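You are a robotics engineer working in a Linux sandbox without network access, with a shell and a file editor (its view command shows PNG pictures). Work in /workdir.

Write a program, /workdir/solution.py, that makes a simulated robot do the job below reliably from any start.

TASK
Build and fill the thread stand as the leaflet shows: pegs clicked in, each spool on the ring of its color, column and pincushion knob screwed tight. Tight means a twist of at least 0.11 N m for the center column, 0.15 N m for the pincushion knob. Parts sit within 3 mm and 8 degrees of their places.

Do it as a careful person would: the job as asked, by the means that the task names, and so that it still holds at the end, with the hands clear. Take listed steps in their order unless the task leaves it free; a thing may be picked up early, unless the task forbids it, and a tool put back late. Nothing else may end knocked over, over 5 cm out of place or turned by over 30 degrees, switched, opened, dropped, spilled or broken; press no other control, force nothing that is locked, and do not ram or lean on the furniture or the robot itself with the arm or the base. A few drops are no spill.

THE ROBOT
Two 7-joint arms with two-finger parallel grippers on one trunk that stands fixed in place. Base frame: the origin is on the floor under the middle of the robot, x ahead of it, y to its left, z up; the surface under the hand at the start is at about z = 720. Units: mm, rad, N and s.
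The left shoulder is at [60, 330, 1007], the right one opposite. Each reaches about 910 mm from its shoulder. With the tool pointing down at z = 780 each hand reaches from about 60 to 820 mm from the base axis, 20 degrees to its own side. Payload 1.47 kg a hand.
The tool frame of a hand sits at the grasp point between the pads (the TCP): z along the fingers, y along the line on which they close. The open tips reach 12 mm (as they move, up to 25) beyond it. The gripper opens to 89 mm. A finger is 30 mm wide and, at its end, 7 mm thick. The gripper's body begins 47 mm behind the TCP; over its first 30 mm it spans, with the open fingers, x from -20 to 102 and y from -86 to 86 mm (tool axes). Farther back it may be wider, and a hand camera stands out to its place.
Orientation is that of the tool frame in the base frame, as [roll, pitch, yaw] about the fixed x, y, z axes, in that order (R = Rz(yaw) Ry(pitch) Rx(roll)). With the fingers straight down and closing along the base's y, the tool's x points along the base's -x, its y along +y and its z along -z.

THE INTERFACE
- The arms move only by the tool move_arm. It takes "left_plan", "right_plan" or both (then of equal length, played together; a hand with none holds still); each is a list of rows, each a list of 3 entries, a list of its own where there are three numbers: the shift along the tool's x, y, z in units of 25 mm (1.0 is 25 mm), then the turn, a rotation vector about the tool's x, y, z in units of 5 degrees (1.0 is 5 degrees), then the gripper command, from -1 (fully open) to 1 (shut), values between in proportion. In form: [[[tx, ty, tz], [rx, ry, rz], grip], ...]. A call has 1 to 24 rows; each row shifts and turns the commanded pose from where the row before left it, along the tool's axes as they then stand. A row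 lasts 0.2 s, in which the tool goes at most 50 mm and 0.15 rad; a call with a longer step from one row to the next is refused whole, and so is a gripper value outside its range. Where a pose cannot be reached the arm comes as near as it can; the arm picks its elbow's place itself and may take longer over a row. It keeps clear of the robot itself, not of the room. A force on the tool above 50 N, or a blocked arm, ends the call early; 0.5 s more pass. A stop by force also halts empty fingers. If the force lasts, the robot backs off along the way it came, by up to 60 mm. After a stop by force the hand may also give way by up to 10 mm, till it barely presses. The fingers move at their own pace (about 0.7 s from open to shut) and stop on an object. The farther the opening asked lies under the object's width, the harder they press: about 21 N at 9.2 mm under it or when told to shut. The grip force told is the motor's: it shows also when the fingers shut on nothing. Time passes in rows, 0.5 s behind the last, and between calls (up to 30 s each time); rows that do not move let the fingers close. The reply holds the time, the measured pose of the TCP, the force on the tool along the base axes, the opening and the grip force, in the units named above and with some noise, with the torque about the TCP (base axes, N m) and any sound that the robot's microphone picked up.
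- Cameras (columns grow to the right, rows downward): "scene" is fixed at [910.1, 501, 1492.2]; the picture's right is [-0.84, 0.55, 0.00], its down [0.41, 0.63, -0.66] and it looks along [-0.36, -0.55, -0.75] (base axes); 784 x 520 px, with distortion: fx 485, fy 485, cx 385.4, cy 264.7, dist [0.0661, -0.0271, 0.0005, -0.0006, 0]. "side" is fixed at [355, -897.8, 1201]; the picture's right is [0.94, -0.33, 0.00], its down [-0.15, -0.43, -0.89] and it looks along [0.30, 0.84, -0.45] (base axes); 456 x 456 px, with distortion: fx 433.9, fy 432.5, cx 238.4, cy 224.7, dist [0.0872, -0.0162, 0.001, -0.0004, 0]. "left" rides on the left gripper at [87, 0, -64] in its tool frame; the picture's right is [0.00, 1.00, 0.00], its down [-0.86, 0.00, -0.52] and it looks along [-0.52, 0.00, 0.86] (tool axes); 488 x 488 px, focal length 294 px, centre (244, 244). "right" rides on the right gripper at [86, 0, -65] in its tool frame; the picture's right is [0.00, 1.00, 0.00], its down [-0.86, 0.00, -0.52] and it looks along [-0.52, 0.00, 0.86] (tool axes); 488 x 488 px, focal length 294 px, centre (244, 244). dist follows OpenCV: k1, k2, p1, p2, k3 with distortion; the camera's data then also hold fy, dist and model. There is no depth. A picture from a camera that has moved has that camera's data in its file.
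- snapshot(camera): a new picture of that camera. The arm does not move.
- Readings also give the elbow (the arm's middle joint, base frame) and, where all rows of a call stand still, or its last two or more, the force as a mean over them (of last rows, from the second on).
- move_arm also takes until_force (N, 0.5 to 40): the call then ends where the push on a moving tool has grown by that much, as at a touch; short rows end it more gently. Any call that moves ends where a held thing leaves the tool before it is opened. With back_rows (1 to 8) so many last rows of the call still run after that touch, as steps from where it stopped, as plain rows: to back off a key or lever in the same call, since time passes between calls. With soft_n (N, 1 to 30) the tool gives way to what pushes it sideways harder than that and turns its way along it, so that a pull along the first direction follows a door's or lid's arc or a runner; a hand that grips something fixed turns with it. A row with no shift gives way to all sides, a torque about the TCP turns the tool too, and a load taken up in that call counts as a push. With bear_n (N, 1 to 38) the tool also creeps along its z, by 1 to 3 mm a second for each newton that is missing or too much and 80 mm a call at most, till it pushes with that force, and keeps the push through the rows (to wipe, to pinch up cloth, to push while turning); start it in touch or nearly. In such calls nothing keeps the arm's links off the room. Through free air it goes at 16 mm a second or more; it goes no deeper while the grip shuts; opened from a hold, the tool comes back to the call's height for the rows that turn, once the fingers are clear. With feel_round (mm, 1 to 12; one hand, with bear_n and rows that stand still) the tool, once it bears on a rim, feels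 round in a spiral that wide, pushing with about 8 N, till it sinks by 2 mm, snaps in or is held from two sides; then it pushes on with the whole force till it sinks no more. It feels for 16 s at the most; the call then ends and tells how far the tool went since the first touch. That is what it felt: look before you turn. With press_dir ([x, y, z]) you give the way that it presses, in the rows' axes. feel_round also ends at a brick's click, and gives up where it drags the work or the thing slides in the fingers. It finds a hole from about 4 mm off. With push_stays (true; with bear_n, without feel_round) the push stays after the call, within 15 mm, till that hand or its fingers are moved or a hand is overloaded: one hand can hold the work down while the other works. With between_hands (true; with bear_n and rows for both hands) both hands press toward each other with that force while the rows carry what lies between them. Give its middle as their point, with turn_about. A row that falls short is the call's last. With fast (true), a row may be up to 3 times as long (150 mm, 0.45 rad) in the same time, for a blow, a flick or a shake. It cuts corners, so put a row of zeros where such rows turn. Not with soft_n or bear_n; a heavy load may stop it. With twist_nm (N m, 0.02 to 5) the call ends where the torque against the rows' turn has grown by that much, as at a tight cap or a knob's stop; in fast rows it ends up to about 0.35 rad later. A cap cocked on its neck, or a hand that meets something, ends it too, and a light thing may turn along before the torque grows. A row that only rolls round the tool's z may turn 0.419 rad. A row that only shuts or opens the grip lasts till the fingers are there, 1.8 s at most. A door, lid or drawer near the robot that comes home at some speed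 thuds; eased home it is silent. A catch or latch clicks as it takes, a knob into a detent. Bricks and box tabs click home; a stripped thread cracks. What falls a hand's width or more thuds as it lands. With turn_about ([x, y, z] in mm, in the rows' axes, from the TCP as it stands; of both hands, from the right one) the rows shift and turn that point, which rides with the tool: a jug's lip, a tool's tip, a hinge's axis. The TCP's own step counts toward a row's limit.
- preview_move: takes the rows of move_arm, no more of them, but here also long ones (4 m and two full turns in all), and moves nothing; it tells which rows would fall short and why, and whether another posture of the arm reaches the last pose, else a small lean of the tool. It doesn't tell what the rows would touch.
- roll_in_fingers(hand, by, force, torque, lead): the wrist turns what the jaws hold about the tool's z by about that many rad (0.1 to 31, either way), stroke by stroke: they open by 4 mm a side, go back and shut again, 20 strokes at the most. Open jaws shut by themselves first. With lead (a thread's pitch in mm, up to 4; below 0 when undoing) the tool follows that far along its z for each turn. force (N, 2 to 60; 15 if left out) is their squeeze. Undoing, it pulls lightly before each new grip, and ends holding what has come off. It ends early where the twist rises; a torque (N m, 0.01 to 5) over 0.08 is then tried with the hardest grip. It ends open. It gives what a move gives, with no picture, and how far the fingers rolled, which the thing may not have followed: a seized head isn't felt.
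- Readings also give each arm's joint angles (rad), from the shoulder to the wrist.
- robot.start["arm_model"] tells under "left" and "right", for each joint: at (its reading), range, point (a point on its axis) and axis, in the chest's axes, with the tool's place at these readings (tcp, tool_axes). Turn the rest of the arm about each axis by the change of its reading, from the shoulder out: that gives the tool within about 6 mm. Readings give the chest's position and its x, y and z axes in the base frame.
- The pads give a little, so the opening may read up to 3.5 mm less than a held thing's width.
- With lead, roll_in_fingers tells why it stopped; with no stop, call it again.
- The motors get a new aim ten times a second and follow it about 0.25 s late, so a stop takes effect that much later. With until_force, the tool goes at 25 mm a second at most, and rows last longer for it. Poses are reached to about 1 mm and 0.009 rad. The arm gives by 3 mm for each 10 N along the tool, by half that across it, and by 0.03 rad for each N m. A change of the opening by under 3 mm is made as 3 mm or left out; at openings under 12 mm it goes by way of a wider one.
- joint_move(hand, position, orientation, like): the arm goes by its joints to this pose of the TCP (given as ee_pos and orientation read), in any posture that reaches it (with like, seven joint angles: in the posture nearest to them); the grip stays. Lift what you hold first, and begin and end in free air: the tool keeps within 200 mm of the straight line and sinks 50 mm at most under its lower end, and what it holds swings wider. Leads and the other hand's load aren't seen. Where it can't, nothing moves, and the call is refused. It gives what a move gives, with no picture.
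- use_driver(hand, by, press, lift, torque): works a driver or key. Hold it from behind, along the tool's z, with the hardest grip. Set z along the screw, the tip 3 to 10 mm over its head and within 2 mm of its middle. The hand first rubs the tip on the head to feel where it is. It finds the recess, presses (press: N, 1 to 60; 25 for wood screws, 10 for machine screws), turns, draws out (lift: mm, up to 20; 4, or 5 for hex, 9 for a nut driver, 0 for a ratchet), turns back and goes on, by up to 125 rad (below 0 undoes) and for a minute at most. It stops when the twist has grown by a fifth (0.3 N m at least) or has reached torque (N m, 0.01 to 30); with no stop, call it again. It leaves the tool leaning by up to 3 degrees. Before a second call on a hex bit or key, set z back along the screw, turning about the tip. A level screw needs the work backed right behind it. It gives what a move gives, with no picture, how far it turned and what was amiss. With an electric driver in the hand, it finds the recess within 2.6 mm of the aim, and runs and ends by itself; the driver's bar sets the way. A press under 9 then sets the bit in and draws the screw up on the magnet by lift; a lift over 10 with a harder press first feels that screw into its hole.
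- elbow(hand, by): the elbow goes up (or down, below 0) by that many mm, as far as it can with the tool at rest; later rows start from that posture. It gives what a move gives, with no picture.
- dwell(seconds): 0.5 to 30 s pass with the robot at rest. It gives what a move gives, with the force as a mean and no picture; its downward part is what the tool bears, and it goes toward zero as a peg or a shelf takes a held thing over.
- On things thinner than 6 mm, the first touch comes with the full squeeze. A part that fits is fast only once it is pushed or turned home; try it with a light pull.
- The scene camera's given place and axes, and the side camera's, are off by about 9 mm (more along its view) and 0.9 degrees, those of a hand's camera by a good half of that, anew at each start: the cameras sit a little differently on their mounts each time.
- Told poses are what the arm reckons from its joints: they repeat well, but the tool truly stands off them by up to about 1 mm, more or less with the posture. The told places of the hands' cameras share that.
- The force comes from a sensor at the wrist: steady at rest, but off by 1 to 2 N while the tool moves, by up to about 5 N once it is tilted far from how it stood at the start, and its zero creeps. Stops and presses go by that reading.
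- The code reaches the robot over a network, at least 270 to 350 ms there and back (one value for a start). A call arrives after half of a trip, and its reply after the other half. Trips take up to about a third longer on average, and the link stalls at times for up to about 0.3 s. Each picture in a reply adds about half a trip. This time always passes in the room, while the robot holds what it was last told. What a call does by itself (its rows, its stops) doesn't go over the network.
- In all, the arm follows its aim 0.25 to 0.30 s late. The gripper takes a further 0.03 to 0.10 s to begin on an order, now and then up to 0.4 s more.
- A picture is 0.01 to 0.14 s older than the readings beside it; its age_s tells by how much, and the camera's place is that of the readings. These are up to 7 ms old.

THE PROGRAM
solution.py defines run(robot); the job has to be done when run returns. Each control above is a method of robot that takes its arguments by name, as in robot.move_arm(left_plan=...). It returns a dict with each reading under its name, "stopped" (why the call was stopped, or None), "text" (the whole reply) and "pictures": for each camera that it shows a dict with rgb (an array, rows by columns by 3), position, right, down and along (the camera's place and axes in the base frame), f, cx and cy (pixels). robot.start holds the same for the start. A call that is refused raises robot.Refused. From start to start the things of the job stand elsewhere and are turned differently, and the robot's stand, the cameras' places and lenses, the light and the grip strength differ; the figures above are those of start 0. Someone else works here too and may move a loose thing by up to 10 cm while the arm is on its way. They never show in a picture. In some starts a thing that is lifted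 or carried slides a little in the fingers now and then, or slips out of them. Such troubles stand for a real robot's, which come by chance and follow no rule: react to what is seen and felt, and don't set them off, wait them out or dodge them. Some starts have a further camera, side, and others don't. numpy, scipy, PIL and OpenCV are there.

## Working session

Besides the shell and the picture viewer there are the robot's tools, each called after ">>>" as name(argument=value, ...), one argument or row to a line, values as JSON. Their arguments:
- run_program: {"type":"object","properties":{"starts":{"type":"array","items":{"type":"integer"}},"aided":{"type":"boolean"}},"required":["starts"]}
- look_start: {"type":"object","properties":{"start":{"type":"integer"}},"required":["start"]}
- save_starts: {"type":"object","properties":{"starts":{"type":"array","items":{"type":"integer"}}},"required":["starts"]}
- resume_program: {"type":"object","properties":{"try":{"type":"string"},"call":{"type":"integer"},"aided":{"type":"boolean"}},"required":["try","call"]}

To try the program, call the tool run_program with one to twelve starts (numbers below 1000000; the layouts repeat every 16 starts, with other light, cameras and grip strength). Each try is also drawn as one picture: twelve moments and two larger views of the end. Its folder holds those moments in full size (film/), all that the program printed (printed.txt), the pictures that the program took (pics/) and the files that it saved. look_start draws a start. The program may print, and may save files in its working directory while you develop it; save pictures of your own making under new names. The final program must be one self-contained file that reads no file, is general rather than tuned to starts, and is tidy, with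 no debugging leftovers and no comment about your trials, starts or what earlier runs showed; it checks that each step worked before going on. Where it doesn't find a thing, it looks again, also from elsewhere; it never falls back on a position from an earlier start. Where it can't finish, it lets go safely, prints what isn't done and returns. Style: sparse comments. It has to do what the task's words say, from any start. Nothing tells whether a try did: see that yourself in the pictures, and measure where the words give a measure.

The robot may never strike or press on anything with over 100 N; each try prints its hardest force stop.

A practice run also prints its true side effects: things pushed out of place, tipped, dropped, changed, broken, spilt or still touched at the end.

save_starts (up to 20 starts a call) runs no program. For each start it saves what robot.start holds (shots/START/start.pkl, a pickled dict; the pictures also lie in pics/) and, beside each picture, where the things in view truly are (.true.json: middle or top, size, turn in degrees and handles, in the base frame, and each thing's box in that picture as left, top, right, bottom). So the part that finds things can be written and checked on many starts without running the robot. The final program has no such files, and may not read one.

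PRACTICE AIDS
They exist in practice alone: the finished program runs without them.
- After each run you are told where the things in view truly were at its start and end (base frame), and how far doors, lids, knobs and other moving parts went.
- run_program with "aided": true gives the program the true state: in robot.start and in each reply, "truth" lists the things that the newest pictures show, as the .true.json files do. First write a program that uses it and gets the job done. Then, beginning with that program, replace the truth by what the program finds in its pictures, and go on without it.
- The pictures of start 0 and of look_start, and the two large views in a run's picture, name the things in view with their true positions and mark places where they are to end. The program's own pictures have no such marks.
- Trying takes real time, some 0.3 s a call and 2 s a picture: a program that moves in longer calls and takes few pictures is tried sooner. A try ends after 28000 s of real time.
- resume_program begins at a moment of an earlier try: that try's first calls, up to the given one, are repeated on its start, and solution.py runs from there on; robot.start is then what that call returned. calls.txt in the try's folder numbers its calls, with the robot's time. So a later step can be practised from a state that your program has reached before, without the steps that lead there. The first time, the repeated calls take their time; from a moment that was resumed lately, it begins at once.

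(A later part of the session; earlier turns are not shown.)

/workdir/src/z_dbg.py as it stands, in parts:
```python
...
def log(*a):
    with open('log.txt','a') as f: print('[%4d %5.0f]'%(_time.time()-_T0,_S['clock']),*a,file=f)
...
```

```bash
cd /workdir; cat > dev/lg.sh <<'E'
#!/bin/bash
# lg.sh run:start 'from' 'to'   (full)   or   lg.sh run:start  (brief)
f=/workdir/runs/${1/:/_start}/log.txt
if [ -z "$2" ]; then grep -v '  view\|     \. \|route\|preview every\|found' $f | cut -c7-200
else sed -n "/$2/,/${3:-ZZZZ}/p" $f | grep -v 'route\|preview every' | cut -c7-330 | sed 's/  */ /g; s/\[ /[/g; s/ \]/]/g' | awk '/ view /{printf "(v%s) ",$3; next}{print}'; fi
E
chmod +x dev/lg.sh; dev/lg.sh 007:9 'carrier base' '= peg at red'
```

```text
 132] carrier base [645.67 -16.45 725.28] 0.2 30.0 0.76
 135] . r [645.1 -16.3 826.5] [-1.39 -0. -0.] F [-0.3 0. -0.1] T [0.01 -0.03 0.01] w 23.0 21.9 q [-0.5 -1.5]
(v25)  135] in hand column foot [-2.16 0.3 -0.04] axis [0.018 -0.007 0.] [0.28] [0.4]
 137] . r [645.7 -16.8 822.1] [-1.39 -0. -0.] F [-0.3 0. -0.5] T [0.02 -0.03 0.01] w 23.0 21.7 q [-0.5 -1.5]
 137] at [0.04 -0.16 15.29] [-0.3 0. -0.5]
 137] at [0.04 -0.16 15.29] [-0.3 0. -0.5]
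 139] . r [645.6 -16.3 810.6] [-1.39 -0. -0.] F [-0.4 0.2 0.1] T [-0.02 -0.05 0.01] w 23.0 21.8 q [-0.5 -1.5] | stopped in row 5 (right hand): TOUCH
 139] at [0.02 0.36 3.79] [-0.4 0.2 0.1]
 202] . r [645.6 -16. 807.7] [0.52 0.01 0.] F [0.3 0.2 0.] T [-0.01 0.05 0.01] w 34.7 0.1 q [-0.5 2.9] | fingers rolled: 20.071 | strokes: 7
 202] at [-0.49 1.11 0.9] [0.3 0.2 0.]
 236] . r [645.1 -14.9 807.7] [-3.31 0.01 0.01] F [0.4 -0.1 -0.1] T [0.03 0.07 0.] w 34.7 0.1 q [-0. 0.7] | fingers rolled: 4.765 | strokes: 4 | stopped: the twist at the wrist rose to the torque asked for
 236] at [-0.85 2.2 0.89] [0.4 -0.1 -0.1]
 238] . r [645.1 -15.2 807.8] [-1.16 0.01 0.01] F [0.4 -0.1 0.1] T [0.03 0.06 0.] w 34.7 0.0 q [0.4 -1.3]
 240] . r [644.3 -15.1 807.4] [-1.16 0.01 0.01] F [-1. -0.5 -0.1] T [0.03 0.04 0.01] w 23.0 21.9 q [0.4 -1.3]
 242] . r [644.6 -14.9 807.4] [-1.16 0.01 0.01] F [-8.4 -5.1 12.8] T [-0.04 0.16 0.03] w 23.0 22.0 q [0.4 -1.3]
 251] . r [648. -12.3 796.8] [-2.55 0.01 -0.01] F [-1.2 -0.3 9.6] T [-0.06 -0.02 0.13] w 23.0 21.7 q [0.1 -0.]
 256] . r [649.4 -15.5 789.3] [-3.42 0.01 -0.01] F [-0.3 -0.7 0.3] T [-0.01 0.08 -0.1] w 22.6 22.0 q [-0. 0.7] | stopped in row 16 (right hand): the torque grew by the amount asked; the commanded pose is now the measured one
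 256] at [4.45 1.57 -17.5] [-0.3 -0.7 0.3]
 258] . r [649.8 -15.7 789.3] [-3.46 0.01 -0.01] F [-10.7 -6.6 16.6] T [0. -0.08 0.33] w 22.6 22.0 q [-0.1 0.8]
 258] strip test [0. -0.08 0.33]
 259] . r [650.4 -15.8 789.1] [-3.52 0. -0.02] F [-6.8 -5.9 14.] T [-0.21 -0.13 0.35] w 22.6 21.0 q [-0.1 0.8]
 259] strip test [-0.21 -0.13 0.35]
 260] . r [650.8 -16.2 789.2] [-3.58 0. -0.02] F [-7.4 -5.9 15.1] T [-0.26 0. 0.41] w 22.6 22.0 q [-0.1 0.9]
 260] strip test [-0.26 0. 0.41]
 262] . r [651.6 -15.7 789.3] [-3.64 -0. -0.02] F [-5.9 -4.9 13.3] T [-0.21 -0.37 0.39] w 22.6 21.8 q [-0.1 1.]
 262] strip test [-0.21 -0.37 0.39]
 264] . r [651.5 -15.9 789.3] [-3.7 0. -0.02] F [-4.4 -4.8 14.2] T [-0.27 0.03 0.44] w 22.6 21.9 q [-0.1 1.]
 264] strip test [-0.27 0.03 0.44]
 265] . r [651.2 -16.3 789.3] [-3.76 0. -0.02] F [-8. -6.9 15.9] T [-0.22 0. 0.46] w 22.6 21.6 q [-0.1 1.1]
 265] strip test [-0.22 0. 0.46]
 266] . r [651.1 -16.6 789.3] [-3.82 0. -0.02] F [-7.2 -7. 15.5] T [-0.21 0.07 0.44] w 22.6 22.0 q [-0.1 1.1]
 266] strip test [-0.21 0.07 0.44]
 268] . r [651. -16.9 789.1] [-3.88 -0. -0.02] F [-7.2 -6.8 14.6] T [-0.24 0.01 0.46] w 22.6 21.4 q [-0.1 1.2]
 268] strip test [-0.24 0.01 0.46]
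 269] . r [651. -17.1 789.1] [-3.94 -0. -0.02] F [-7. -6.6 14.2] T [-0.21 0.04 0.5] w 22.6 21.7 q [-0.1 1.2]
 269] strip test [-0.21 0.04 0.5]
 271] . r [650.8 -17.2 789.1] [-4. 0. -0.02] F [-7.3 -6.7 14.3] T [-0.15 0.09 0.47] w 22.6 22.2 q [-0.2 1.3]
 271] strip test [-0.15 0.09 0.47]
 273] . r [650.6 -17.1 789.4] [-4. 0. -0.01] F [0.7 0.2 0.3] T [0.02 0.09 0.01] w 31.2 0.3 q [-0.2 1.3]
 274] . r [650.3 -16.1 842.8] [-4.02 0.01 -0.01] F [0.4 0. 0.1] T [0.01 0.06 0.01] w 31.2 0.0 q [-0.2 1.3]
 276] . r [596.2 41.8 895.4] [-4.02 0.01 -0.01] F [0.5 -0.2 -0.1] T [0.04 0.08 0.01] w 60.5 0.0 q [-0.2 1.4]
(v26)  278] . r [645. -17.2 896.9] [-4.01 0.2 0.15] F [-0.3 -0.4 0.4] T [0.05 -0.05 -0.01] w 60.5 0.2 q [-0.1 1.2]
(v27)  278] carrier base [647.07 -12.88 725.32] 0.37 22.5 0.74
 278] placed center column [-0.26 0.3 0.56] 0.7 0.1 0.65
 278] ===== peg at yellow
 288] . r [397.5 -429. 979.7] [-1.79 0. 0.01] F [0.4 0.1 0.] T [-0.01 0.07 0.03] w 60.5 0.1 q [-0.3 -1.5]
 288] plan peg left final pitch 5 w 7 depth 9.0 open 21 [551.43 135.99 794.85 1.75 -0.09 -0.01] [702.53 11.23 801.65 3.01 -0.01 -0.09]
 291] . l [538.2 213.7 832.3] [1.75 -0.08 -0.01] F [0. -0.3 0.] T [0.04 0. 0.01] w 60.1 0.1 q [-0.7 -1.5]
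(v28)  291] measure peg [549.67 134.97 757.88] moved [-1.94 0.37 0.11] tilt 0.1 0.76 0.75
 293] . l [549.4 139.1 828.1] [1.74 -0.09 -0.02] F [0. -0.3 -0.3] T [0.04 0. 0.02] w 60.1 0.2 q [-0.7 -1.4]
(v29)  293] measure peg [549.63 135. 757.9] moved [-0.04 0.03 0.02] tilt 0.1 0.82 0.82
 296] . l [549.3 139.5 821.9] [1.74 -0.09 -0.02] F [-0.4 -0.4 -0.2] T [0.05 -0.06 0.02] w 20.7 0.1 q [-0.7 -1.4]
 298] . l [549.9 137.2 794.9] [1.74 -0.09 -0.02] F [0.1 -0.1 0.] T [0.01 0.01 0.01] w 20.7 0.1 q [-0.6 -1.4]
 299] . l [549.7 136.7 794.5] [1.74 -0.09 -0.02] F [0. -0.2 0.1] T [0.03 0.01 0.02] w 6.6 21.9 q [-0.6 -1.4]
 299] gripped 6.6 [0.27 0.42 15.68] [0.089 -0. -0.996]
 300] . l [549.2 136.6 819.3] [1.74 -0.09 -0.02] F [0. -0.1 -0.2] T [0.02 -0.01 0.01] w 6.6 21.5 q [-0.6 -1.4]
 304] . l [621.4 22. 830.1] [3.01 -0.01 -0.1] F [0. 0.2 0.] T [-0.03 -0.01 0.02] w 6.6 21.6 q [-0.8 0.]
(v30)  304] in hand peg foot [-0.81 0.08 -0.69] axis [0.02 0.003 0.002] [0.45] [0.6]
 304] carrier base [645.78 -11.66 724.89] 0.66 22.4 0.66
 306] . l [701.4 12.6 818.] [3.01 -0.01 -0.09] F [0.1 -0.1 -0.3] T [0.01 0.01 0.02] w 6.6 21.9 q [-0.7 0.1]
(v31)  306] in hand peg foot [3.05 0.13 0.77] axis [-0.083 -0.007 -0.004] [0.39] [0.41]
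 308] . l [701.6 12.3 814.5] [3.01 -0.01 -0.09] F [-0.2 0. -0.2] T [0.01 -0.04 0.02] w 6.6 21.5 q [-0.8 0.1]
 308] at [0.21 0.24 13.32] [-0.2 0. -0.2]
 308] at [0.21 0.24 13.32] [-0.2 0. -0.2]
 310] . l [701.8 12.4 805.1] [3.01 -0.01 -0.09] F [0.2 0.2 -1.9] T [0.02 -0.06 0.02] w 6.6 21.9 q [-0.7 0.1] | stopped in row 4 (left hand): TOUCH
 310] at [0.41 0.34 3.92] [0.2 0.2 -1.9]
 312] . l [704.3 11.7 802.3] [3.01 -0.01 -0.1] F [-1. 0.8 10.9] T [0.09 0.07 0.02] w 6.6 21.8 q [-0.7 0.1]
 312] at [3.65 -0.6 1.14] [-1. 0.8 10.9]
 313] . l [704.3 11.7 802.3] [3.01 -0.01 -0.1] F [-0.1 -0.2 0.1] T [0.02 -0.01 0.02] w 14.0 0.0 q [-0.7 0.1]
 315] . l [702. 13. 822.4] [3.01 -0.01 -0.09] F [0. 0.1 -0.1] T [-0.02 0.01 0.03] w 14.0 0.0 q [-0.7 0.1]
 316] . l [700.1 12.9 830.6] [3.01 -0.01 -0.09] F [0. -0.4 -0.2] T [0.06 0. 0.02] w 0.0 17.7 q [-0.7 0.1]
 318] . l [700. 11.8 830.3] [3.01 -0.01 -0.09] F [-0.3 -0.3 -0.1] T [0.03 -0.04 0.02] w 0.0 17.7 q [-0.7 0.1]
 319] . l [701.2 12.1 831.4] [3.01 -0.01 -0.09] F [-0.1 -0.1 -0.1] T [0.01 -0.01 0.02] w 0.0 17.9 q [-0.7 0.1]
 320] . l [701.2 12.1 831.5] [3.01 -0.01 -0.09] F [0. -0.1 -0.2] T [0.01 -0.01 0.02] w 0.0 18.1 q [-0.7 0.1]
 322] . l [700.9 11.8 824.1] [3.01 -0.01 -0.09] F [-0.1 -0.1 0.9] T [0. -0.02 0.02] w 0.0 16.5 q [-0.7 0.1] | stopped in row 5 (left hand): TOUCH
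 322] tips [0.16 -0.37 67.93]
 325] . l [706. 8.4 822.9] [3.01 -0.02 -0.12] F [-5. 1.9 32.] T [0.07 -0.07 0.04] w 0.0 16.3 q [-0.7 0.1]
 325] tips [6.02 -4.01 66.81] [-5. 1.9 32.]
 326] . l [704.3 10. 823.5] [3.01 -0.01 -0.11] F [-0.5 -0.1 15.2] T [0.02 -0.05 0.03] w 0.0 16.2 q [-0.7 0.1]
 328] . l [627.2 -22.3 836.8] [3.61 0.06 -0.07] F [-0.1 -0.2 -0.1] T [0.02 -0.02 0.02] w 60.1 0.1 q [-0.9 0.7]
(v32)  330] . l [683.3 3.5 854.4] [3.61 0.06 -0.07] F [-0.4 0. -0.1] T [0. -0.05 0.01] w 60.1 0.2 q [-0.8 0.7]
(v33)  330] placed peg at yellow [3.04 1.87 2.27] 2.0 0.1 0.65
 330] ===== peg at orange
 330] plan peg left final pitch 0 w 7 depth 9.0 open 21 [551.43 185.2 794.93 3.14 -0. -0.] [653.08 49.65 801.24 4.06 0. -0.01]
 334] . l [475. 184.9 842.1] [3.14 -0. 0.01] F [-0.1 -0.1 -0.1] T [0.01 -0.03 0.02] w 60.1 0.1 q [-1.2 0.1]
(v34)  334] measure peg [549.82 184.82 757.85] moved [-1.63 -0.3 0.07] tilt 0.1 0.77 0.72
 337] . l [549.1 184.8 828.1] [3.14 0.01 0.01] F [-0.1 -0.2 -0.1] T [0.03 -0.03 0.02] w 60.1 0.1 q [-1. -0.1]
(v35)  337] measure peg [549.83 184.89 757.9] moved [0.01 0.07 0.04] tilt 0.1 0.79 0.79
 339] . l [549.3 184.4 822.4] [3.14 0.01 0.01] F [0. -0.3 0.1] T [0.05 0. 0.02] w 21.1 0.0 q [-0.9 -0.1]
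 341] . l [549.5 185.1 795.7] [3.14 0. 0.] F [-0.1 -0.2 -0.1] T [0.03 -0.01 0.02] w 21.1 0.1 q [-0.9 -0.1]
 342] . l [549.4 185.2 795.8] [3.15 0. 0.] F [0. -0.2 0.1] T [0.03 0. 0.02] w 6.6 22.1 q [-0.9 -0.1]
 342] gripped 6.6 [0.43 0.36 16.9] [0. -0. -1.]
 343] . l [549.7 185.2 819.5] [3.15 0. 0.] F [-0.2 -0.2 -0.1] T [0.02 -0.04 0.01] w 6.6 21.9 q [-0.9 -0.1]
 346] . l [606.9 -10.4 835.6] [4.05 -0. -0.01] F [-0.4 -0.2 -0.3] T [0.03 -0.06 0.02] w 6.6 21.9 q [-0.9 1.1]
(v36)  346] in hand peg foot [-1.58 -0.79 0.92] axis [0.009 0.005 0.] [0.3] [0.47]
 346] carrier base [645.36 -11.26 725.04] 0.78 22.4 0.62
 349] . l [652.5 49.8 820.6] [4.06 -0. -0.] F [0. -0.3 0.2] T [0.02 0.01 0.02] w 6.6 21.6 q [-0.9 1.]
(v37)  349] in hand peg foot [-1.13 0.03 -0.33] axis [0.016 -0.004 0.] [0.47] [0.42]
 351] . l [652.7 49.2 815.7] [4.06 -0. -0.] F [-0.1 -0.2 -0.1] T [0.03 -0.01 0.02] w 6.6 22.0 q [-0.9 1.]
 352] . l [653.6 49.5 815.9] [4.06 -0. -0.] F [-0.1 -0.3 -0.1] T [0.04 -0.01 0.02] w 6.6 21.5 q [-0.9 1.]
 353] . l [652.3 50.5 815.6] [4.06 -0. -0.] F [-0.1 -0.2 -0.6] T [0.02 -0.01 0.02] w 6.6 21.6 q [-0.9 1.]
 355] . l [653.5 49.6 815.8] [4.06 -0. -0.] F [-0.1 -0.3 -0.4] T [0.04 -0.02 0.02] w 6.6 21.8 q [-0.9 1.]
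 355] at [0.59 -0.26 13.2] [-0.1 -0.3 -0.4]
 355] at [0.59 -0.26 13.2] [-0.1 -0.3 -0.4]
 356] . l [653.5 49.4 806.2] [4.06 -0. -0.] F [-0.2 -0.4 -1.9] T [0.06 -0.01 0.01] w 6.6 21.4 q [-0.9 1.] | stopped in row 4 (left hand): TOUCH
 356] at [0.47 -0.37 3.6] [-0.2 -0.4 -1.9]
 358] . l [655.6 50.5 802.9] [4.06 0. -0.] F [-2.7 1.6 11.5] T [0.13 0.14 0.02] w 6.6 21.4 q [-0.9 1.]
 358] at [2.7 0.9 0.3] [-2.7 1.6 11.5]
 360] . l [655.4 50.6 802.9] [4.06 0. -0.] F [-0.2 -0.1 0.] T [0.01 -0.03 0.02] w 14.0 0.0 q [-0.9 1.]
 361] . l [653.1 49.4 824.8] [4.06 0. 0.] F [-0.5 -0.4 -0.2] T [0.03 -0.05 0.01] w 14.0 0.0 q [-0.9 1.]
 363] . l [653.1 49.2 830.5] [4.06 -0. 0.] F [-0.2 0.1 -0.3] T [-0.02 -0.02 0.01] w 0.0 17.9 q [-0.9 1.]
 364] . l [652.8 50. 831.7] [4.06 -0. 0.] F [-0.3 -0.1 -0.3] T [0.01 -0.06 0.02] w 0.0 18.0 q [-0.9 1.]
 365] . l [653.6 50.2 831.3] [4.06 -0. 0.] F [-0.4 -0.2 0.] T [0.04 -0.06 0.02] w 0.0 18.0 q [-0.9 1.]
 367] . l [653.9 49.6 824.2] [4.06 -0. 0.] F [-0.1 -0.6 0.8] T [0.04 -0.02 0.02] w 0.0 15.3 q [-0.9 1.] | stopped in row 5 (left hand): TOUCH
 367] tips [0.41 -0.45 67.81]
 370] . l [660. 47.7 822.8] [4.06 -0.01 -0.02] F [-2.5 -0.4 30.2] T [0.1 -0.03 0.04] w 0.0 15.8 q [-0.9 1.]
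 370] tips [7.18 -2.62 66.41] [-2.5 -0.4 30.2]
 371] . l [657.1 48.6 823.5] [4.05 -0. -0.02] F [0.3 -0.7 12.8] T [0.01 -0.02 0.02] w 0.0 16.3 q [-0.9 1.]
 373] . l [645.4 -23.1 845.8] [4.66 0.01 0.] F [-0.2 -0.2 -0.1] T [0.02 -0.03 0.02] w 60.1 0.0 q [-0.9 1.8]
(v38)  375] . l [651.3 50.3 860.6] [4.66 -0.23 0.01] F [0. -0.5 -0.7] T [0.03 0.01 0.] w 60.1 0.1 q [-0.9 1.4]
(v39)  375] placed peg at orange [0.11 1.05 1.22] 2.0 0.0 0.4
 375] ===== peg at red
 396] carrier base [645.1 -11.46 725.3] 0.74 22.5 0.64
 398] . l [595.2 26.4 819.2] [-0.13 0. -0.] F [-0.9 -0.3 -0.2] T [0.02 -0.09 0.01] w 6.6 21.4 q [-0.3 -2.9]
(v43)  398] in hand peg foot [-0.73 -0.17 -0.43] axis [-0.02 0.005 0.] [0.29] [0.24]
 400] . l [596.5 25.8 815.5] [-0.13 -0. 0.] F [-0.2 -0.2 0.] T [0.02 -0.03 0.02] w 6.6 22.0 q [-0.3 -2.9]
 400] at [0.11 -0.31 13.66] [-0.2 -0.2 0.]
 400] at [0.11 -0.31 13.66] [-0.2 -0.2 0.]
 402] . l [596.3 25.8 806.7] [-0.13 -0. 0.] F [-0.4 -0.4 -1.8] T [0.03 -0.04 0.01] w 6.6 21.6 q [-0.3 -2.9] | stopped in row 4 (left hand): TOUCH
 402] at [-0.23 -0.29 4.86] [-0.4 -0.4 -1.8]
 404] . l [600.5 25.3 804.1] [-0.13 -0. -0.01] F [-1.5 1.8 11.5] T [0.15 0.01 0.01] w 6.6 21.8 q [-0.3 -2.9]
 404] at [4.8 -0.9 2.26] [-1.5 1.8 11.5]
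 405] . l [600.6 25.3 804.2] [-0.13 -0. -0.01] F [-0.4 -0.1 -0.2] T [0. -0.06 0.02] w 14.0 0.1 q [-0.3 -2.9]
 407] . l [597.1 25.4 825.] [-0.13 -0.01 -0.] F [-0.4 -0.2 0.] T [0.02 -0.06 0.02] w 14.0 0.0 q [-0.3 -2.9]
 409] . l [594.5 26.9 830.7] [-0.13 -0. -0.] F [-0.2 -0.3 0.] T [0.04 -0.04 0.01] w 0.0 18.3 q [-0.3 -2.9]
 410] . l [595.7 25.9 830.8] [-0.13 -0. -0.] F [-0.2 -0.1 0.] T [0.01 -0.03 0.02] w 0.0 18.3 q [-0.3 -2.9]
 412] . l [596.3 25.5 825.1] [-0.13 -0. -0.] F [-0.2 -0.3 1.3] T [0.07 -0.04 0.02] w 0.0 15.4 q [-0.3 -2.9] | stopped in row 5 (left hand): TOUCH
 412] tips [0.51 -0.66 68.69]
 414] . l [602.3 22.6 823.8] [-0.13 -0.02 -0.03] F [-4.5 2.7 32.1] T [0.05 -0.09 0.05] w 0.0 15.8 q [-0.3 -2.9]
 414] tips [7.18 -3.95 67.4] [-4.5 2.7 32.1]
 415] . l [599.2 24.1 824.6] [-0.13 -0.01 -0.02] F [0. -0.4 13.1] T [0.04 -0.08 0.01] w 0.0 15.6 q [-0.3 -2.9]
 418] . l [657.4 61.6 848.4] [0.46 0.02 -0.] F [-0.1 -0.2 0.1] T [0.01 -0.04 0.01] w 60.1 0.0 q [-0.4 -2.4]
(v44)  420] . l [593.8 25.9 861.2] [0.46 0.13 -0.23] F [-0.4 0.1 0.] T [-0.02 -0.07 0.01] w 60.1 0.0 q [-0.5 -2.1]
(v45)  420] placed peg at red [-0.24 -0.1 -0.81] 3.8 0.1 0.29
 420] ===== peg at purple
 425] . l [402.6 428.5 986.8] [1.78 0.01 0.01] F [-0.2 -0.5 0.1] T [0.07 -0.04 0.02] w 60.1 0.0 q [-0.8 -1.3]
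 425] plan peg right final pitch 0 w 7 depth 9.0 open 21 [550.42 -166.62 795. -2.09 0. -0.] [587.72 -36.18 801.06 -0.31 0.01 -0.]
 428] . r [512.6 -229.5 839.1] [-2.1 0. 0.] F [0.6 0.2 0.2] T [-0.01 0.09 0.01] w 60.5 0.1 q [-0.1 -0.8]
(v46)  428] measure peg [550.92 -166.34 758.09] moved [0.42 0.23 0.24] tilt 0.2 0.75 0.73
 430] . r [550.7 -166.7 828.3] [-2.1 0. 0.] F [0.7 0. 0.1] T [0.01 0.11 0.01] w 60.5 0.1 q [-0. -0.7]
(v47)  430] measure peg [550.88 -166.32 758.54] moved [-0.04 0.02 0.45] tilt 0.1 0.8 0.76
 432] . r [550.5 -166.6 823.2] [-2.1 0. 0.] F [0.7 0.4 0.3] T [-0.05 0.12 0.] w 21.1 0.1 q [-0. -0.7]
 434] . r [550.5 -166.9 795.] [-2.1 0. 0.] F [0.8 0.2 0.] T [-0.02 0.13 0.01] w 21.1 0.1 q [-0. -0.7]
 436] . r [550.5 -166.9 795.4] [-2.1 0. 0.] F [1. 0.3 0.2] T [-0.03 0.16 0.01] w 6.6 21.7 q [-0. -0.7]
 436] gripped 6.6 [0.62 0.11 15.87] [0. -0.004 -1.]
 437] . r [550.8 -166.6 819.8] [-2.1 0. 0.] F [0.7 0.3 0.1] T [-0.03 0.12 0.01] w 6.6 21.7 q [-0. -0.7]
 441] . r [659.2 -58.8 837.2] [-0.31 0.01 -0.] F [0.7 0.2 0.2] T [-0.03 0.12 0.01] w 6.6 22.0 q [0.3 -2.3]
(v48)  441] in hand peg foot [-1.67 -1.35 0.13] axis [-0.008 0.011 0.] [0.28] [0.57]
 441] carrier base [646.08 -13.33 725.28] 0.55 22.4 0.62
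 444] . r [589.1 -37.3 819.2] [-0.31 0. -0.] F [0.9 0.3 0.] T [-0.04 0.15 0.01] w 6.6 21.7 q [0.3 -2.2]
(v49)  444] in hand peg foot [-1.29 -1.42 0.13] axis [-0.015 0.015 0.] [0.25] [0.39]
 446] . r [589.4 -37.1 814.6] [-0.3 0. -0.] F [1.1 0.2 0.3] T [-0.03 0.17 0.] w 6.6 21.4 q [0.3 -2.2]
 446] at [0.18 0.32 13.29] [1.1 0.2 0.3]
 446] at [0.18 0.32 13.29] [1.1 0.2 0.3]
 447] . r [589.2 -37.1 806.] [-0.3 0. -0.] F [0.3 0. -1.8] T [-0.04 0.16 0.01] w 6.6 21.8 q [0.3 -2.2] | stopped in row 4 (right hand): TOUCH
 447] at [-0.22 0.16 4.7] [0.3 0. -1.8]
 449] . r [592.6 -36.9 803.2] [-0.3 0. -0.01] F [-1.5 -3.2 12.5] T [-0.13 0.31 0.02] w 6.6 21.8 q [0.3 -2.2]
 449] at [3.71 0.41 1.89] [-1.5 -3.2 12.5]
 450] . r [592.6 -37.1 803.3] [-0.3 -0. -0.01] F [1.1 0. 0.] T [0.01 0.17 0.] w 14.0 0.0 q [0.3 -2.2]
 452] . r [589.5 -37.4 824.9] [-0.3 -0. -0.] F [1. 0.3 -0.1] T [-0.04 0.15 0.] w 14.0 0.1 q [0.3 -2.2]
< truncated lines 172-331 >
...-0.4] T [-0.08 0.14 0.01] w 30.0 21.6 q [-0.3 0.1]
 682] . r [613. -50.2 853.] [-1.43 0.06 0.04] F [0.8 0.3 -0.2] T [-0.03 0.13 0.01] w 30.0 22.1 q [0.1 -1.3]
(v78)  682] in hand red spool foot [-2.33 0.03 0.4] axis [0.002 0. 0.] [0.43] [0.69]
 682] carrier peg [595.33 25.46 730.92] 3.8 23.7 0.69
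 687] . r [600.1 27. 851.] [-0.13 -0. 0.] F [0.6 0.2 -0.2] T [-0.02 0.1 0.] w 30.0 22.3 q [0.3 -2.3]
(v79)  687] in hand red spool foot [-1.59 -0.95 0.27] axis [-0.004 0. -0.] [0.23] [0.4]
 689] . r [600.2 26.6 845.6] [-0.13 -0. 0.] F [0.7 0.3 -0.3] T [-0.03 0.11 0.01] w 30.0 22.1 q [0.3 -2.3]
 690] . r [600.2 26.6 845.6] [-0.13 -0. 0.] F [0.8 0.5 -0.1] T [-0.06 0.14 0.] w 30.0 21.9 q [0.3 -2.3]
 691] . r [598.8 27.5 845.5] [-0.13 -0. 0.] F [1.1 0.2 -0.2] T [-0.02 0.16 0.01] w 30.0 21.6 q [0.3 -2.3]
 692] . r [600. 26.7 845.4] [-0.13 -0. 0.] F [1. 0.3 -0.1] T [-0.03 0.16 0.] w 29.6 21.9 q [0.3 -2.3]
 692] at [0.42 -0.34 58.71] [1. 0.3 -0.1]
 692] at [0.42 -0.34 58.71] [1. 0.3 -0.1]
 697] . r [599.1 26.7 790.2] [-0.13 0. 0.] F [0.5 0.1 -0.1] T [-0.07 0.13 0.01] w 29.6 22.2 q [0.3 -2.3] | stopped in row 16 (right hand): TOUCH
 697] at [-0.47 -0.24 3.51] [0.5 0.1 -0.1]
 697] at [-0.47 -0.24 3.51] [0.5 0.1 -0.1]
 698] . r [599.3 26.7 788.] [-0.13 -0. 0.] F [-4.1 -2.6 7.] T [-0.2 0.26 0.] w 29.6 21.3 q [0.3 -2.3]
 698] at [-0.39 -0.47 1.31] [-4.1 -2.6 7.]
 700] . r [599.3 26.6 788.] [-0.13 -0. 0.] F [0.8 0.5 0.1] T [-0.06 0.14 0.] w 36.7 0.0 q [0.3 -2.3]
 701] . r [599.6 26.7 817.9] [-0.13 -0. 0.] F [1.2 0.3 0.] T [-0.03 0.19 0.] w 36.7 0.1 q [0.3 -2.3]
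 704] . r [656.1 -23. 844.4] [-0.73 -0. 0.01] F [1.1 0.4 -0.2] T [-0.05 0.18 0.] w 60.1 0.1 q [0.2 -1.9]
(v80)  706] . r [599. 27.1 847.3] [-0.73 -0.16 -0.19] F [1.6 0.4 0.2] T [-0.04 0.24 -0.04] w 60.1 0.1 q [0.1 -1.6]
(v81)  706] placed red spool [-1.5 -1.91 1.56] 2.4 -0.0 0.72
 706] ===== purple spool
 711] . r [401.4 -429.6 978.6] [-1.79 0. 0.] F [0.9 0.2 -0.1] T [-0.02 0.15 0.] w 60.1 0.0 q [-0.3 -1.5]
 711] plan purple spool left final pitch 0 w 30 depth 12.0 open 44 [596.35 185.35 771.44 3.14 0. -0.] [590.91 -35.34 788.94 0.91 -0.03 0.06]
 714] . l [522.6 184.5 820.] [3.15 0. -0.] F [-0.5 0. -0.4] T [-0.03 -0.06 0.03] w 59.7 0.0 q [-1.1 -0.1]
(v82)  714] measure purple spool [596.78 185.78 746.98] moved [0.39 0.4 -1.41] tilt 0.0 0.86 0.86
 717] . l [597.6 185.6 806.6] [3.14 0. -0.] F [-0.5 -0.2 -0.4] T [0.01 -0.06 0.03] w 59.7 0.0 q [-0.9 -0.2]
(v83)  717] measure purple spool [596.7 185.8 747.18] moved [-0.08 0.01 0.2] tilt 0.2 0.84 0.8
 720] . l [596.7 186. 801.] [3.14 -0. 0.] F [-0.4 0. 0.] T [-0.03 -0.04 0.03] w 43.7 0.1 q [-0.9 -0.2]
 722] . l [596.6 186.1 770.4] [3.14 -0. 0.] F [-0.4 0. 0.] T [-0.03 -0.05 0.02] w 43.7 0.1 q [-0.8 -0.2]
 723] . l [596.5 186. 770.7] [3.14 -0. 0.] F [-0.5 0. 0.1] T [-0.03 -0.06 0.02] w 29.6 21.7 q [-0.8 -0.2]
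 723] gripped 29.6 [0.26 0.19 13.52] [-0.001 0.003 -1.]
 724] . l [596.7 186.2 794.6] [3.14 -0. 0.] F [-0.5 -0.3 0.1] T [0.02 -0.06 0.03] w 29.6 22.1 q [-0.9 -0.2]
 729] . l [640.8 25.7 856.7] [0.91 -0.02 0.06] F [-0.3 -0.3 -0.1] T [0.01 -0.02 0.03] w 29.6 22.1 q [-0.4 -1.9]
(v84)  729] in hand purple spool foot [0.51 0.49 0.29] axis [0.001 -0.003 0.] [0.53] [0.53]
 729] carrier peg [586.75 -36.09 733.99] 3.36 30.6 0.7
 732] . l [589.5 -34.4 852.9] [0.92 0. -0.] F [-0.5 0. 0.1] T [-0.03 -0.07 0.02] w 29.6 22.5 q [-0.4 -1.8]
(v85)  732] in hand purple spool foot [0.46 0.74 -0.44] axis [0.002 -0. 0.] [0.51] [0.56]
 734] . l [589.8 -33.2 848.9] [0.92 0. -0.] F [-0.5 -0.1 0.] T [0. -0.07 0.02] w 29.6 21.8 q [-0.4 -1.8]
 735] . l [589.9 -34.2 847.9] [0.92 0. -0.] F [-0.8 -0.1 -0.1] T [-0.01 -0.1 0.02] w 29.6 21.9 q [-0.4 -1.8]
 736] . l [589.8 -33.1 849.] [0.92 0. -0.] F [-0.4 -0.3 -0.4] T [0.01 -0.06 0.03] w 29.6 21.6 q [-0.4 -1.8]
 737] . l [589.9 -34.3 847.7] [0.92 0. -0.] F [-0.3 -0.1 -0.3] T [-0.02 -0.03 0.03] w 29.6 21.3 q [-0.4 -1.8]
 737] at [-0.02 -0.61 58.3] [-0.3 -0.1 -0.3]
 737] at [-0.02 -0.61 58.3] [-0.3 -0.1 -0.3]
 742] . l [589.9 -33.9 787.2] [0.92 0. 0.] F [-0.9 -0.2 0.] T [-0.01 0. 0.02] w 29.6 21.8 q [-0.4 -1.8]
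 742] at [-0.11 -0.25 -2.2] [-0.9 -0.2 0.]
 742] at [-0.11 -0.25 -2.2] [-0.9 -0.2 0.]
 743] . l [590. -33.9 787.3] [0.92 0. 0.] F [-0.4 -0.2 -0.1] T [0. -0.04 0.02] w 36.3 0.1 q [-0.4 -1.8]
 744] . l [590. -33.5 821.6] [0.92 0. -0.] F [-0.4 -0.5 -0.4] T [0.04 -0.05 0.01] w 36.3 0.1 q [-0.4 -1.8]
 747] . l [593.6 41.3 848.7] [1.52 -0. -0.] F [-0.6 -0.4 0.] T [0.04 -0.07 0.02] w 59.7 0.0 q [-0.6 -1.4]
(v86)  749] . l [590.3 -34.8 850.4] [1.51 0.25 -0.02] F [-0.5 -0.1 0.2] T [-0.02 -0.06 0.01] w 59.7 0.0 q [-0.6 -1.1]
(v87)  749] placed purple spool [-1.1 -0.77 -2.44] 0.5 0.0 0.72
 749] ===== blue spool
 754] . l [399.6 429.9 979.5] [1.79 -0. -0.] F [-0.6 -0.3 0.5] T [0.01 -0.06 0.03] w 59.7 0.0 q [-0.9 -1.1]
 754] plan blue spool right final pitch 0 w 30 depth 12.0 open 44 [601.16 -352.89 771.46 -2.62 -0. 0.] [639.44 -73.78 787.94 -5.19 -0.05 0.01]
 757] . r [536.9 -390.5 819.1] [-2.62 -0. -0.] F [0.6 0.8 0.1] T [-0.11 0.09 0.01] w 60.1 0.1 q [-0.2 -0.7]
(v88)  757] measure blue spool [601.55 -352.27 747.68] moved [0.41 0.66 -0.73] tilt 0.0 0.87 0.87
 759] . r [601.7 -352.4 806.7] [-2.62 -0. 0.] F [0.7 0.8 0.1] T [-0.11 0.11 0.] w 60.1 0.0 q [-0.2 -0.7]
(v89)  759] measure blue spool [601.53 -352.29 747.69] moved [-0.02 -0.02 0.01] tilt 0.0 0.85 0.81
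 761] . r [601.2 -352.4 800.7] [-2.62 -0. -0.] F [0.9 0.7 0.] T [-0.09 0.15 0.] w 44.1 0.1 q [-0.2 -0.7]
 764] . r [601.7 -352.3 770.6] [-2.62 -0. -0.] F [0.9 0.4 -0.1] T [-0.06 0.14 0.01] w 44.1 0.1 q [-0.2 -0.7]
 765] . r [601.4 -352.1 770.5] [-2.62 -0. 0.] F [0.8 0.7 0.] T [-0.09 0.13 0.] w 29.6 21.6 q [-0.2 -0.7]
 765] gripped 29.6 [0.05 0.24 12.81] [-0.001 -0.001 -1.]
 766] . r [600.7 -352.1 794.5] [-2.62 -0. 0.] F [0.7 1.1 -0.3] T [-0.15 0.11 0.] w 29.6 21.6 q [-0.2 -0.6]
 771] . r [628.2 4.7 891.3] [-4.59 -0.04 -0.02] F [0.8 1. -0.5] T [-0.14 0.13 -0.01] w 29.6 22.2 q [-0.3 1.9]
(v90)  771] in hand blue spool foot [-2.7 0.1 0.38] axis [0.029 -0.012 0.] [0.48] [0.54]
 771] carrier peg [636.71 -78.57 732.99] 2.63 21.1 0.54
 774] . r [637.2 -76.1 853.] [-5.19 -0. -0.] F [0.8 0.9 -0.1] T [-0.12 0.12 0.] w 29.6 22.0 q [-0.4 2.3]
(v91)  774] in hand blue spool foot [-0.41 -0.34 -0.07] axis [0.011 -0.006 0.] [0.63] [0.67]
 776] . r [637.7 -75.8 847.5] [-5.19 0. -0.] F [0.8 1. 0.1] T [-0.14 0.13 0.01] w 29.6 22.0 q [-0.4 2.3]
 776] at [-0.05 -0.08 59.77] [0.8 1. 0.1]
 776] at [-0.05 -0.08 59.77] [0.8 1. 0.1]
 778] . r [637.9 -75.5 844.2] [-5.19 -0. -0.] F [1. 0.8 0.5] T [-0.11 0.14 0.] w 29.6 22.3 q [-0.4 2.3] | stopped in row 3 (right hand): TOUCH
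 778] at [0.11 0.14 56.47] [1. 0.8 0.5]
 795] . r [638.6 -75.7 841.8] [-5.2 0.01 -0.] F [0.5 1. 7.5] T [-0.06 0.14 0.] w 29.6 21.6 q [-0.4 2.3] | the right tool went since the first touch: [-1.0, -1.0, -2.5]
 795] at [0.99 0.19 54.07] [0.5 1. 7.5]
 795] at [0.99 0.19 54.07] [0.5 1. 7.5]
 797] . r [638.9 -76.2 841.7] [-5.19 0.01 -0.] F [0.6 1.2 7.2] T [-0.12 0.16 0.01] w 29.6 21.7 q [-0.4 2.3]
 797] at [1.29 -0.21 53.97] [0.6 1.2 7.2]
 798] . r [638.7 -76.2 841.7] [-5.19 0.01 -0.] F [0.9 0.8 0.] T [-0.1 0.15 0.] w 36.7 0.1 q [-0.4 2.3]
 800] . r [636.2 -77. 869.7] [-5.19 0.01 -0.] F [0.8 1.2 -0.1] T [-0.16 0.13 0.] w 36.7 0.0 q [-0.4 2.3]
 802] . r [627.8 -2.4 847.6] [-4.59 0. 0.01] F [1. 0.9 0.] T [-0.12 0.16 0.] w 60.1 0.1 q [-0.3 1.8]
(v92)  805] . r [637.8 -77. 849.4] [-4.59 0.25 0.04] F [0.7 0.7 0.2] T [-0.09 0.11 0.03] w 60.1 0.0 q [-0.2 1.5]
(v93)  805] placed blue spool [-3.15 -4.59 -1.44] 3.4 0.1 0.24
 805] ===== green spool
 805] plan green spool right final pitch 0 w 30 depth 12.0 open 44 [524.21 -371.62 771.19 -3.14 -0. -0.] [694.15 -52.33 785.94 -3.27 0.01 -0.03]
 809] . r [448.7 -370.9 819.7] [-3.15 -0. 0.] F [1. 0.8 -0.1] T [-0.12 0.16 0.] w 60.1 0.0 q [-0.3 -0.1]
(v94)  809] measure green spool [524.73 -371.13 747.61] moved [0.52 0.56 -0.53] tilt 0.0 0.86 0.86
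 811] . r [524.8 -371.1 806.5] [-3.15 -0. 0.01] F [0.6 1. -0.2] T [-0.14 0.09 0.] w 60.1 0.1 q [-0.3 -0.2]
(v95)  811] measure green spool [524.72 -371.09 747.88] moved [-0.01 0.04 0.26] tilt 0.1 0.81 0.76
 814] . r [524.7 -371. 801.3] [-3.15 -0. -0.] F [0.6 1. 0.1] T [-0.13 0.1 0.] w 44.1 0.1 q [-0.3 -0.2]
 816] . r [524.4 -371.3 771.4] [-3.14 0. -0.] F [0.9 0.8 0.2] T [-0.1 0.15 0.01] w 44.1 0.2 q [-0.2 -0.2]
 817] . r [524.2 -371.2 771.5] [-3.14 0. -0.] F [0.8 0.8 0.1] T [-0.12 0.13 0.] w 30.0 21.9 q [-0.2 -0.2]
 817] gripped 30.0 [0.48 -0.08 13.62] [0.003 0.002 -1.]
 818] . r [524. -371.1 795.4] [-3.14 0. -0.] F [0.9 1. -0.1] T [-0.13 0.13 0.01] w 30.0 22.0 q [-0.3 -0.2]
 822] . r [618.6 -43.1 855.9] [-3.27 0.01 -0.02] F [0.7 0.7 -0.1] T [-0.1 0.11 0.] w 30.0 22.0 q [-0.1 0.6]
(v96)  822] in hand green spool foot [-0.81 0.78 -0.12] axis [0.004 -0.004 0.] [0.54] [0.75]
 822] carrier peg [695.98 -51.58 731.16] 1.75 23.4 0.71
 824] . r [693.4 -52.6 849.9] [-3.27 -0. -0.] F [0.6 0.9 -0.4] T [-0.12 0.11 0.01] w 30.0 21.8 q [-0.1 0.5]
(v97)  824] in hand green spool foot [-0.7 0.4 -0.69] axis [0.004 -0.001 0.] [0.48] [0.69]
 826] . r [693.7 -52.3 845.5] [-3.27 -0. -0.] F [0.7 1.3 0.1] T [-0.18 0.12 0.] w 30.0 21.7 q [-0.1 0.5]
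 826] at [0.23 -0.28 58.75] [0.7 1.3 0.1]
 826] at [0.23 -0.28 58.75] [0.7 1.3 0.1]
 830] . r [694.3 -52.6 792.9] [-3.27 -0. -0.] F [0.7 1.3 -0.5] T [-0.09 0.14 0.01] w 30.0 22.5 q [-0.1 0.5] | stopped in row 16 (right hand): TOUCH
 830] at [0.83 -0.58 6.15] [0.7 1.3 -0.5]
 830] at [0.83 -0.58 6.15] [0.7 1.3 -0.5]
 832] . r [694.4 -52.1 787.2] [-3.27 0. -0.01] F [-0.1 0.6 3.] T [-0.15 0.15 0.01] w 30.0 22.1 q [-0.1 0.5]
 832] at [1.04 0.01 0.45] [-0.1 0.6 3.]
 833] . r [694.3 -52.2 784.1] [-3.27 -0. -0.] F [1.2 0.6 0.1] T [-0.08 0.19 0.] w 36.3 0.1 q [-0.1 0.5]
 834] . r [694.7 -51.8 819.6] [-3.27 -0. -0.] F [1.1 1.4 0.] T [-0.19 0.16 0.01] w 36.7 0.0 q [-0.1 0.5]
 837] . r [627.1 -86. 845.4] [-2.67 0. -0.] F [0.7 0.8 0.] T [-0.11 0.12 0.01] w 59.7 0.1 q [-0. -0.1]
(v98)  840] . r [679.9 -59.2 845.5] [-2.67 0. -0.] F [0.8 0.9 0.2] T [-0.12 0.12 0.] w 59.7 0.3 q [-0. -0.1]
(v99)  840] placed green spool [0.27 -1.25 0.21] 1.0 0.0 0.76
 840] ===== bobbin tier
 844] . r [401.3 -430.1 980.6] [-1.79 -0. 0.01] F [0.7 0.8 -0.1] T [-0.11 0.11 0.01] w 59.7 0.1 q [-0.2 -1.5]
 844] plan tier left final pitch 0 w 23.4 depth 4.2 open 37.4 [730.9 177.71 759.09 1.14 -0. 0.01] [647.04 -13.7 841. 0.83 0.01 0.]
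 848] . l [762.8 247.2 797.4] [1.15 -0. 0.01] F [-0.4 0. 0.] T [-0.02 -0.05 0.02] w 59.7 0.1 q [-2.3 -1.6]
(v100)  848] measure tier [730.91 177.45 736.48] moved [0.14 -0.19 -0.74] tilt 0.4 0.81 0.81
 850] . l [731.2 177. 784.7] [1.15 0.01 0.] F [-0.3 -0.1 0.1] T [-0.01 -0.02 0.03] w 59.7 0.1 q [-2.3 -1.5]
(v101)  850] measure tier [730.85 177.82 737.06] moved [-0.06 0.37 0.59] tilt 0.4 0.79 0.78
 852] . l [730.9 178. 779.] [1.14 -0. -0.] F [-0.6 -0.4 -0.2] T [0.03 -0.07 0.02] w 37.4 0.1 q [-2.3 -1.4]
 854] . l [730.9 178.2 764.7] [1.14 -0. 0.] F [-0.5 -0.2 0.6] T [0.01 -0.02 0.02] w 37.4 0.2 q [-2.3 -1.4] | stopped in row 1 (left hand): TOUCH
 854] early touch [0.3 0. 5.8]
 855] . l [731.2 178. 799.7] [1.14 -0. -0.] F [-0.3 -0.7 0.4] T [0.06 -0.04 0.] w 37.4 0.1 q [-2.3 -1.4]
 855] replan
 855] plan tier left final pitch 0 w 23.4 depth 4.2 open 37.4 [730.74 177.9 758.94 1.14 -0. -0.01] [647.04 -13.7 841. 0.83 0.01 0.]
 855] preview left hand would fall short: row 3, 4 (row 3: joint 1 at its end (1 is at the shoulder); short by 28.0 mm and 0.035 rad; another posture of the arm reaches the last pose)
 855] plan tier left final pitch 5 w 23.4 depth 4.2 open 37.4 [731.06 176.75 759.13 1.84 -0.09 -0.03] [646.99 -14.9 841.17 1.53 -0.08 0.01]
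 859] . l [708.5 255. 791.1] [1.84 -0.09 -0.04] F [-0.2 -0.1 -0.2] T [-0.02 -0.02 0.02] w 59.7 0.1 q [-2.3 -0.9]
(v102)  859] measure tier [731.19 177.81 736.47] moved [0.34 -0.01 -0.6] tilt 0.5 0.81 0.81
 862] . l [730.9 178.4 787.2] [1.84 -0.08 -0.02] F [-0.5 0. 0.2] T [-0.01 -0.07 0.03] w 59.7 0.1 q [-2.3 -0.8]
(v103)  862] measure tier [730.95 177.8 736.57] moved [-0.24 -0.01 0.1] tilt 0.4 0.81 0.78
 864] . l [731.2 178.3 781.6] [1.84 -0.08 -0.03] F [-0.1 -0.2 0.] T [0.01 -0.01 0.02] w 37.4 0.0 q [-2.3 -0.8]
 866] . l [731. 176.2 758.4] [1.84 -0.07 -0.02] F [-0.2 -0.3 0.] T [0.01 -0.02 0.02] w 37.4 0.1 q [-2.3 -0.8]
 867] . l [731. 176.4 759.3] [1.84 -0.07 -0.03] F [-0.2 -0.4 1.2] T [-0.01 -0.02 0.01] w 24.2 22.2 q [-2.3 -0.8]
 867] gripped 24.2 [-3.09 -0.21 21.81] [0.085 -0.005 -0.996]
 868] . l [730.9 176.1 782.5] [1.84 -0.08 -0.02] F [-0.2 -0.2 -0.3] T [0. -0.02 0.02] w 24.2 21.8 q [-2.4 -0.8]
 870] . l [651.2 65.5 891.1] [1.53 -0.08 0.01] F [-0.1 -0.1 -0.4] T [-0.02 -0.01 0.03] w 24.2 21.8 q [-2.2 -0.9]
(v104)  870] in hand tier foot [-0.11 0.55 -0.33] axis [0.001 -0.005 0.] [0.62] [0.74]
 870] carrier column [644.2 -11.84 741.68] 0.84 23.3 0.67
 873] . l [645.9 -13.9 877.] [1.54 -0.09 0.] F [-0.4 -0.3 -0.4] T [0.02 -0.04 0.02] w 24.2 21.6 q [-1.9 -0.7]
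(v105)  873] in hand tier foot [0.33 0.54 -0.49] axis [-0.001 -0.005 -0.] [0.59] [0.63]
 875] . l [645. -14.3 872.5] [1.54 -0.09 0.] F [-0.5 -0.1 -0.3] T [-0.02 -0.06 0.02] w 24.2 21.5 q [-1.9 -0.7]
 875] at [0.23 -0.06 30.84] [-0.5 -0.1 -0.3]
 875] at [0.23 -0.06 30.84] [-0.5 -0.1 -0.3]
 877] . l [644.9 -14.5 841.6] [1.55 -0.09 0.] F [-1.4 0.5 2.4] T [-0.01 0. 0.03] w 24.2 22.5 q [-1.9 -0.7]
 877] at [0.13 -0.26 -0.06] [-1.4 0.5 2.4]
 877] at [0.13 -0.26 -0.06] [-1.4 0.5 2.4]
 883] . l [645.2 -14.1 840.9] [1.55 -0.09 0.] F [-0.5 0.2 2.7] T [0.05 0. 0.03] w 30.8 0.6 q [-1.9 -0.7]
 884] . l [645.2 -14.8 865.1] [1.55 -0.09 -0.] F [-0.2 -0.3 -0.1] T [0.03 -0.03 0.02] w 30.4 0.1 q [-1.9 -0.7]
 886] . l [646.5 66.7 884.1] [1.54 -0.09 0.] F [-0.5 -0.2 0.1] T [-0.01 -0.08 0.02] w 59.7 0.1 q [-1.8 -0.7]
(v106)  888] . l [646.2 21.8 888.5] [1.54 0.07 -0.] F [-0.5 -0.1 -0.4] T [-0.01 -0.08 0.01] w 59.7 0.1 q [-1.7 -0.6] | left hand out of reach, approached as far as the arm can: row 2 (row 2: joint 1 at its end (1 is at the shoulder); short by 30.0 mm and 0.105 rad)
 888] Traceback (most recent call last):
 "solution.py", line 1493, in run
b.work()
~~~~~~^^
 "solution.py", line 1487, in work
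lf.fill(seat)
~~~~~~~^^^^^^
 "solution.py", line 1474, in fill
lf.fit(part, seat, plan)
~~~~~~^^^^^^^^^^^^^^^^^^
 "solution.py", line 1434, in fit
ews = [view, self.look_at(arm, goal(UP * model.height), arm.aim, [view])]
 ~~~~~~~~~~~~^^^^^^^^^^^^^^^^^^^^^^^^^^^^^^^^^^^^^^^^^^^^^^^
 "solution.py", line 1213, in look_at
lf.travel(arm, pose, opening, rest=1)
~~~~~~~~~^^^^^^^^^^^^^^^^^^^^^^^^^^^^
 "solution.py", line 1115, in travel
m.go(*waypoints, opening=opening, rest=rest)
~~~~^^^^^^^^^^^^^^^^^^^^^^^^^^^^^^^^^^^^^^^^
 "solution.py", line 804, in go
ise Trouble(f"the {self.name} arm didn't get there ({self.reply['stopped'] or 'out of reach'})")
ath>.Trouble: the left arm didn't get there (out of reach)

 891] . l [398.9 429.5 980.6] [1.78 -0. -0.] F [-0.7 0. -0.2] T [0. -0.08 0.03] w 59.7 0.1 q [-1. -0.7]
```

```bash
cd /workdir; for s in 3 6 9 14; do grep '=====' runs/007_start$s/log.txt | cut -c1-12 | tr '\n' ' '; echo; tail -1 runs/007_start$s/log.txt | cut -c1-14; done; grep -ih 'sound\|click\|thud\|crack' runs/007_*/log.txt | cut -c1-14,150-330 | sort | uniq | head -20; for s in 3 9 14; do echo; grep 'tips\|placed peg' runs/007_start$s/log.txt | cut -c14- | sed 's/  */ /g' | paste - - - ; done
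```

```text
[ 198    60] [ 704   254] [ 816   298] [ 990   345] [1171   398] [1386   450] [1585   495] [1852   554] [2069   609] [2227   677] [2339   737] 
[2374   758]  
[ 224    69] 
[ 506   201]  
[ 217    62] [ 837   278] [1004   330] [1159   375] [1320   420] [1511   468] [1704   516] [1973   579] [2072   618] [2239   664] [2332   706] [2411   749] [2596   805] [2679   840] 
[2876   891]  
[ 224    65] [ 736   256] [1004   322] [1262   381] [1482   432] [1744   492] [1954   547] [2123   596] [2230   640] [2322   691] [2470   739] [2656   789] [2941   841] [3169   891] 
[3225   914]  

tips [ 0.78 0.55 68.85]	tips [ 7.04 3.06 67.66] [-4.2 -2.2 30.9]	placed peg at yellow [ 1.17 10.37 -0.6 ] 7.6 0.2 0.43
tips [ 1.28 -0.39 67.77]	tips [10.31 4.95 61.39] [ 1.4 1. 28.9]	placed peg at orange [ 0.24 1.31 -3.03] 2.1 0.1 0.77
tips [ 1.13 -0.48 71.24]	tips [ 7.02 -4.24 69.75] [-4. 2.3 31.5]	placed peg at red [-4.15 -0.36 2.02] 3.5 -0.2 0.44
tips [-0.63 0.27 70. ]	tips [ 5.88 4.56 68.8 ] [-4.2 -1.7 31.1]	placed peg at purple [ 0.3 1.11 -5.73] 3.0 0.0 0.73
tips [ 0.81 0.17 64.65]	tips [10.82 4.5 61.97] [ 1.9 1. 30.7]	placed peg at blue [ 3.43 -1.11 1.82] 5.2 -0.1 0.64
tips [ 0.04 0.61 64.14]	tips [10.36 4.62 62.25] [ 1.9 1.4 30. ]	placed peg at green [ 1.22 1.3 -3.13] 3.5 -0.0 0.78

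tips [ 0.16 -0.37 67.93]	tips [ 6.02 -4.01 66.81] [-5. 1.9 32. ]	placed peg at yellow [3.04 1.87 2.27] 2.0 0.1 0.65
tips [ 0.41 -0.45 67.81]	tips [ 7.18 -2.62 66.41] [-2.5 -0.4 30.2]	placed peg at orange [0.11 1.05 1.22] 2.0 0.0 0.4
tips [ 0.51 -0.66 68.69]	tips [ 7.18 -3.95 67.4 ] [-4.5 2.7 32.1]	placed peg at red [-0.24 -0.1 -0.81] 3.8 0.1 0.29
tips [ 0.54 0.55 68.67]	tips [ 6.39 6.2 67.48] [-4.2 -1.6 31.9]	placed peg at purple [-1.18 0.29 2.57] 3.7 0.1 0.51
tips [ 0.31 0.6 68.24]	tips [ 6.95 4.09 66.63] [-4.5 -0.9 31.5]	placed peg at blue [ 0.84 -1.05 1.27] 2.7 -0.0 0.7
tips [ 1.37 0.05 68.29]	tips [ 7.79 3.72 67.2 ] [-3.5 -1.7 31.4]	placed peg at green [ 0.16 -1.05 -1.01] 1.5 0.0 0.75

tips [-0.06 0.6 61.91]	tips [ 3.89 2.68 33.91] [-0.9 -0.1 13.8]	placed peg at yellow [-1.42 -2.83 -3.03] 2.4 -0.0 0.66
tips [ 0.17 0.16 63.66]	tips [ 9.95 6.14 61.07] [ 1.9 1.5 30.8]	placed peg at orange [ 0.18 0.93 -0.81] 1.9 0.1 0.57
tips [ 0.46 -0.31 70.68]	tips [ 7.01 -4.16 69.39] [-4.6 3.1 31.5]	placed peg at red [-2.74 1.16 -0.23] 5.5 0.0 0.44
tips [ 0.46 0.96 67.79]	tips [10.13 6.59 65.61] [ 2.4 1.6 30.5]	placed peg at purple [-1.71 -0.24 0.92] 2.3 -0.1 0.67
tips [ 0.77 -0.27 68.56]	tips [11.81 4.05 65.97] [ 2.1 1. 30. ]	placed peg at blue [ 0.99 -2.62 3.44] 2.8 -0.1 0.66
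tips [ 0.49 -0.05 72.5 ]	tips [ 7.51 2.98 71.21] [-5.2 -1.4 31.7]	placed peg at green [4.94 0.41 5.45] 1.2 0.0 0.72
```

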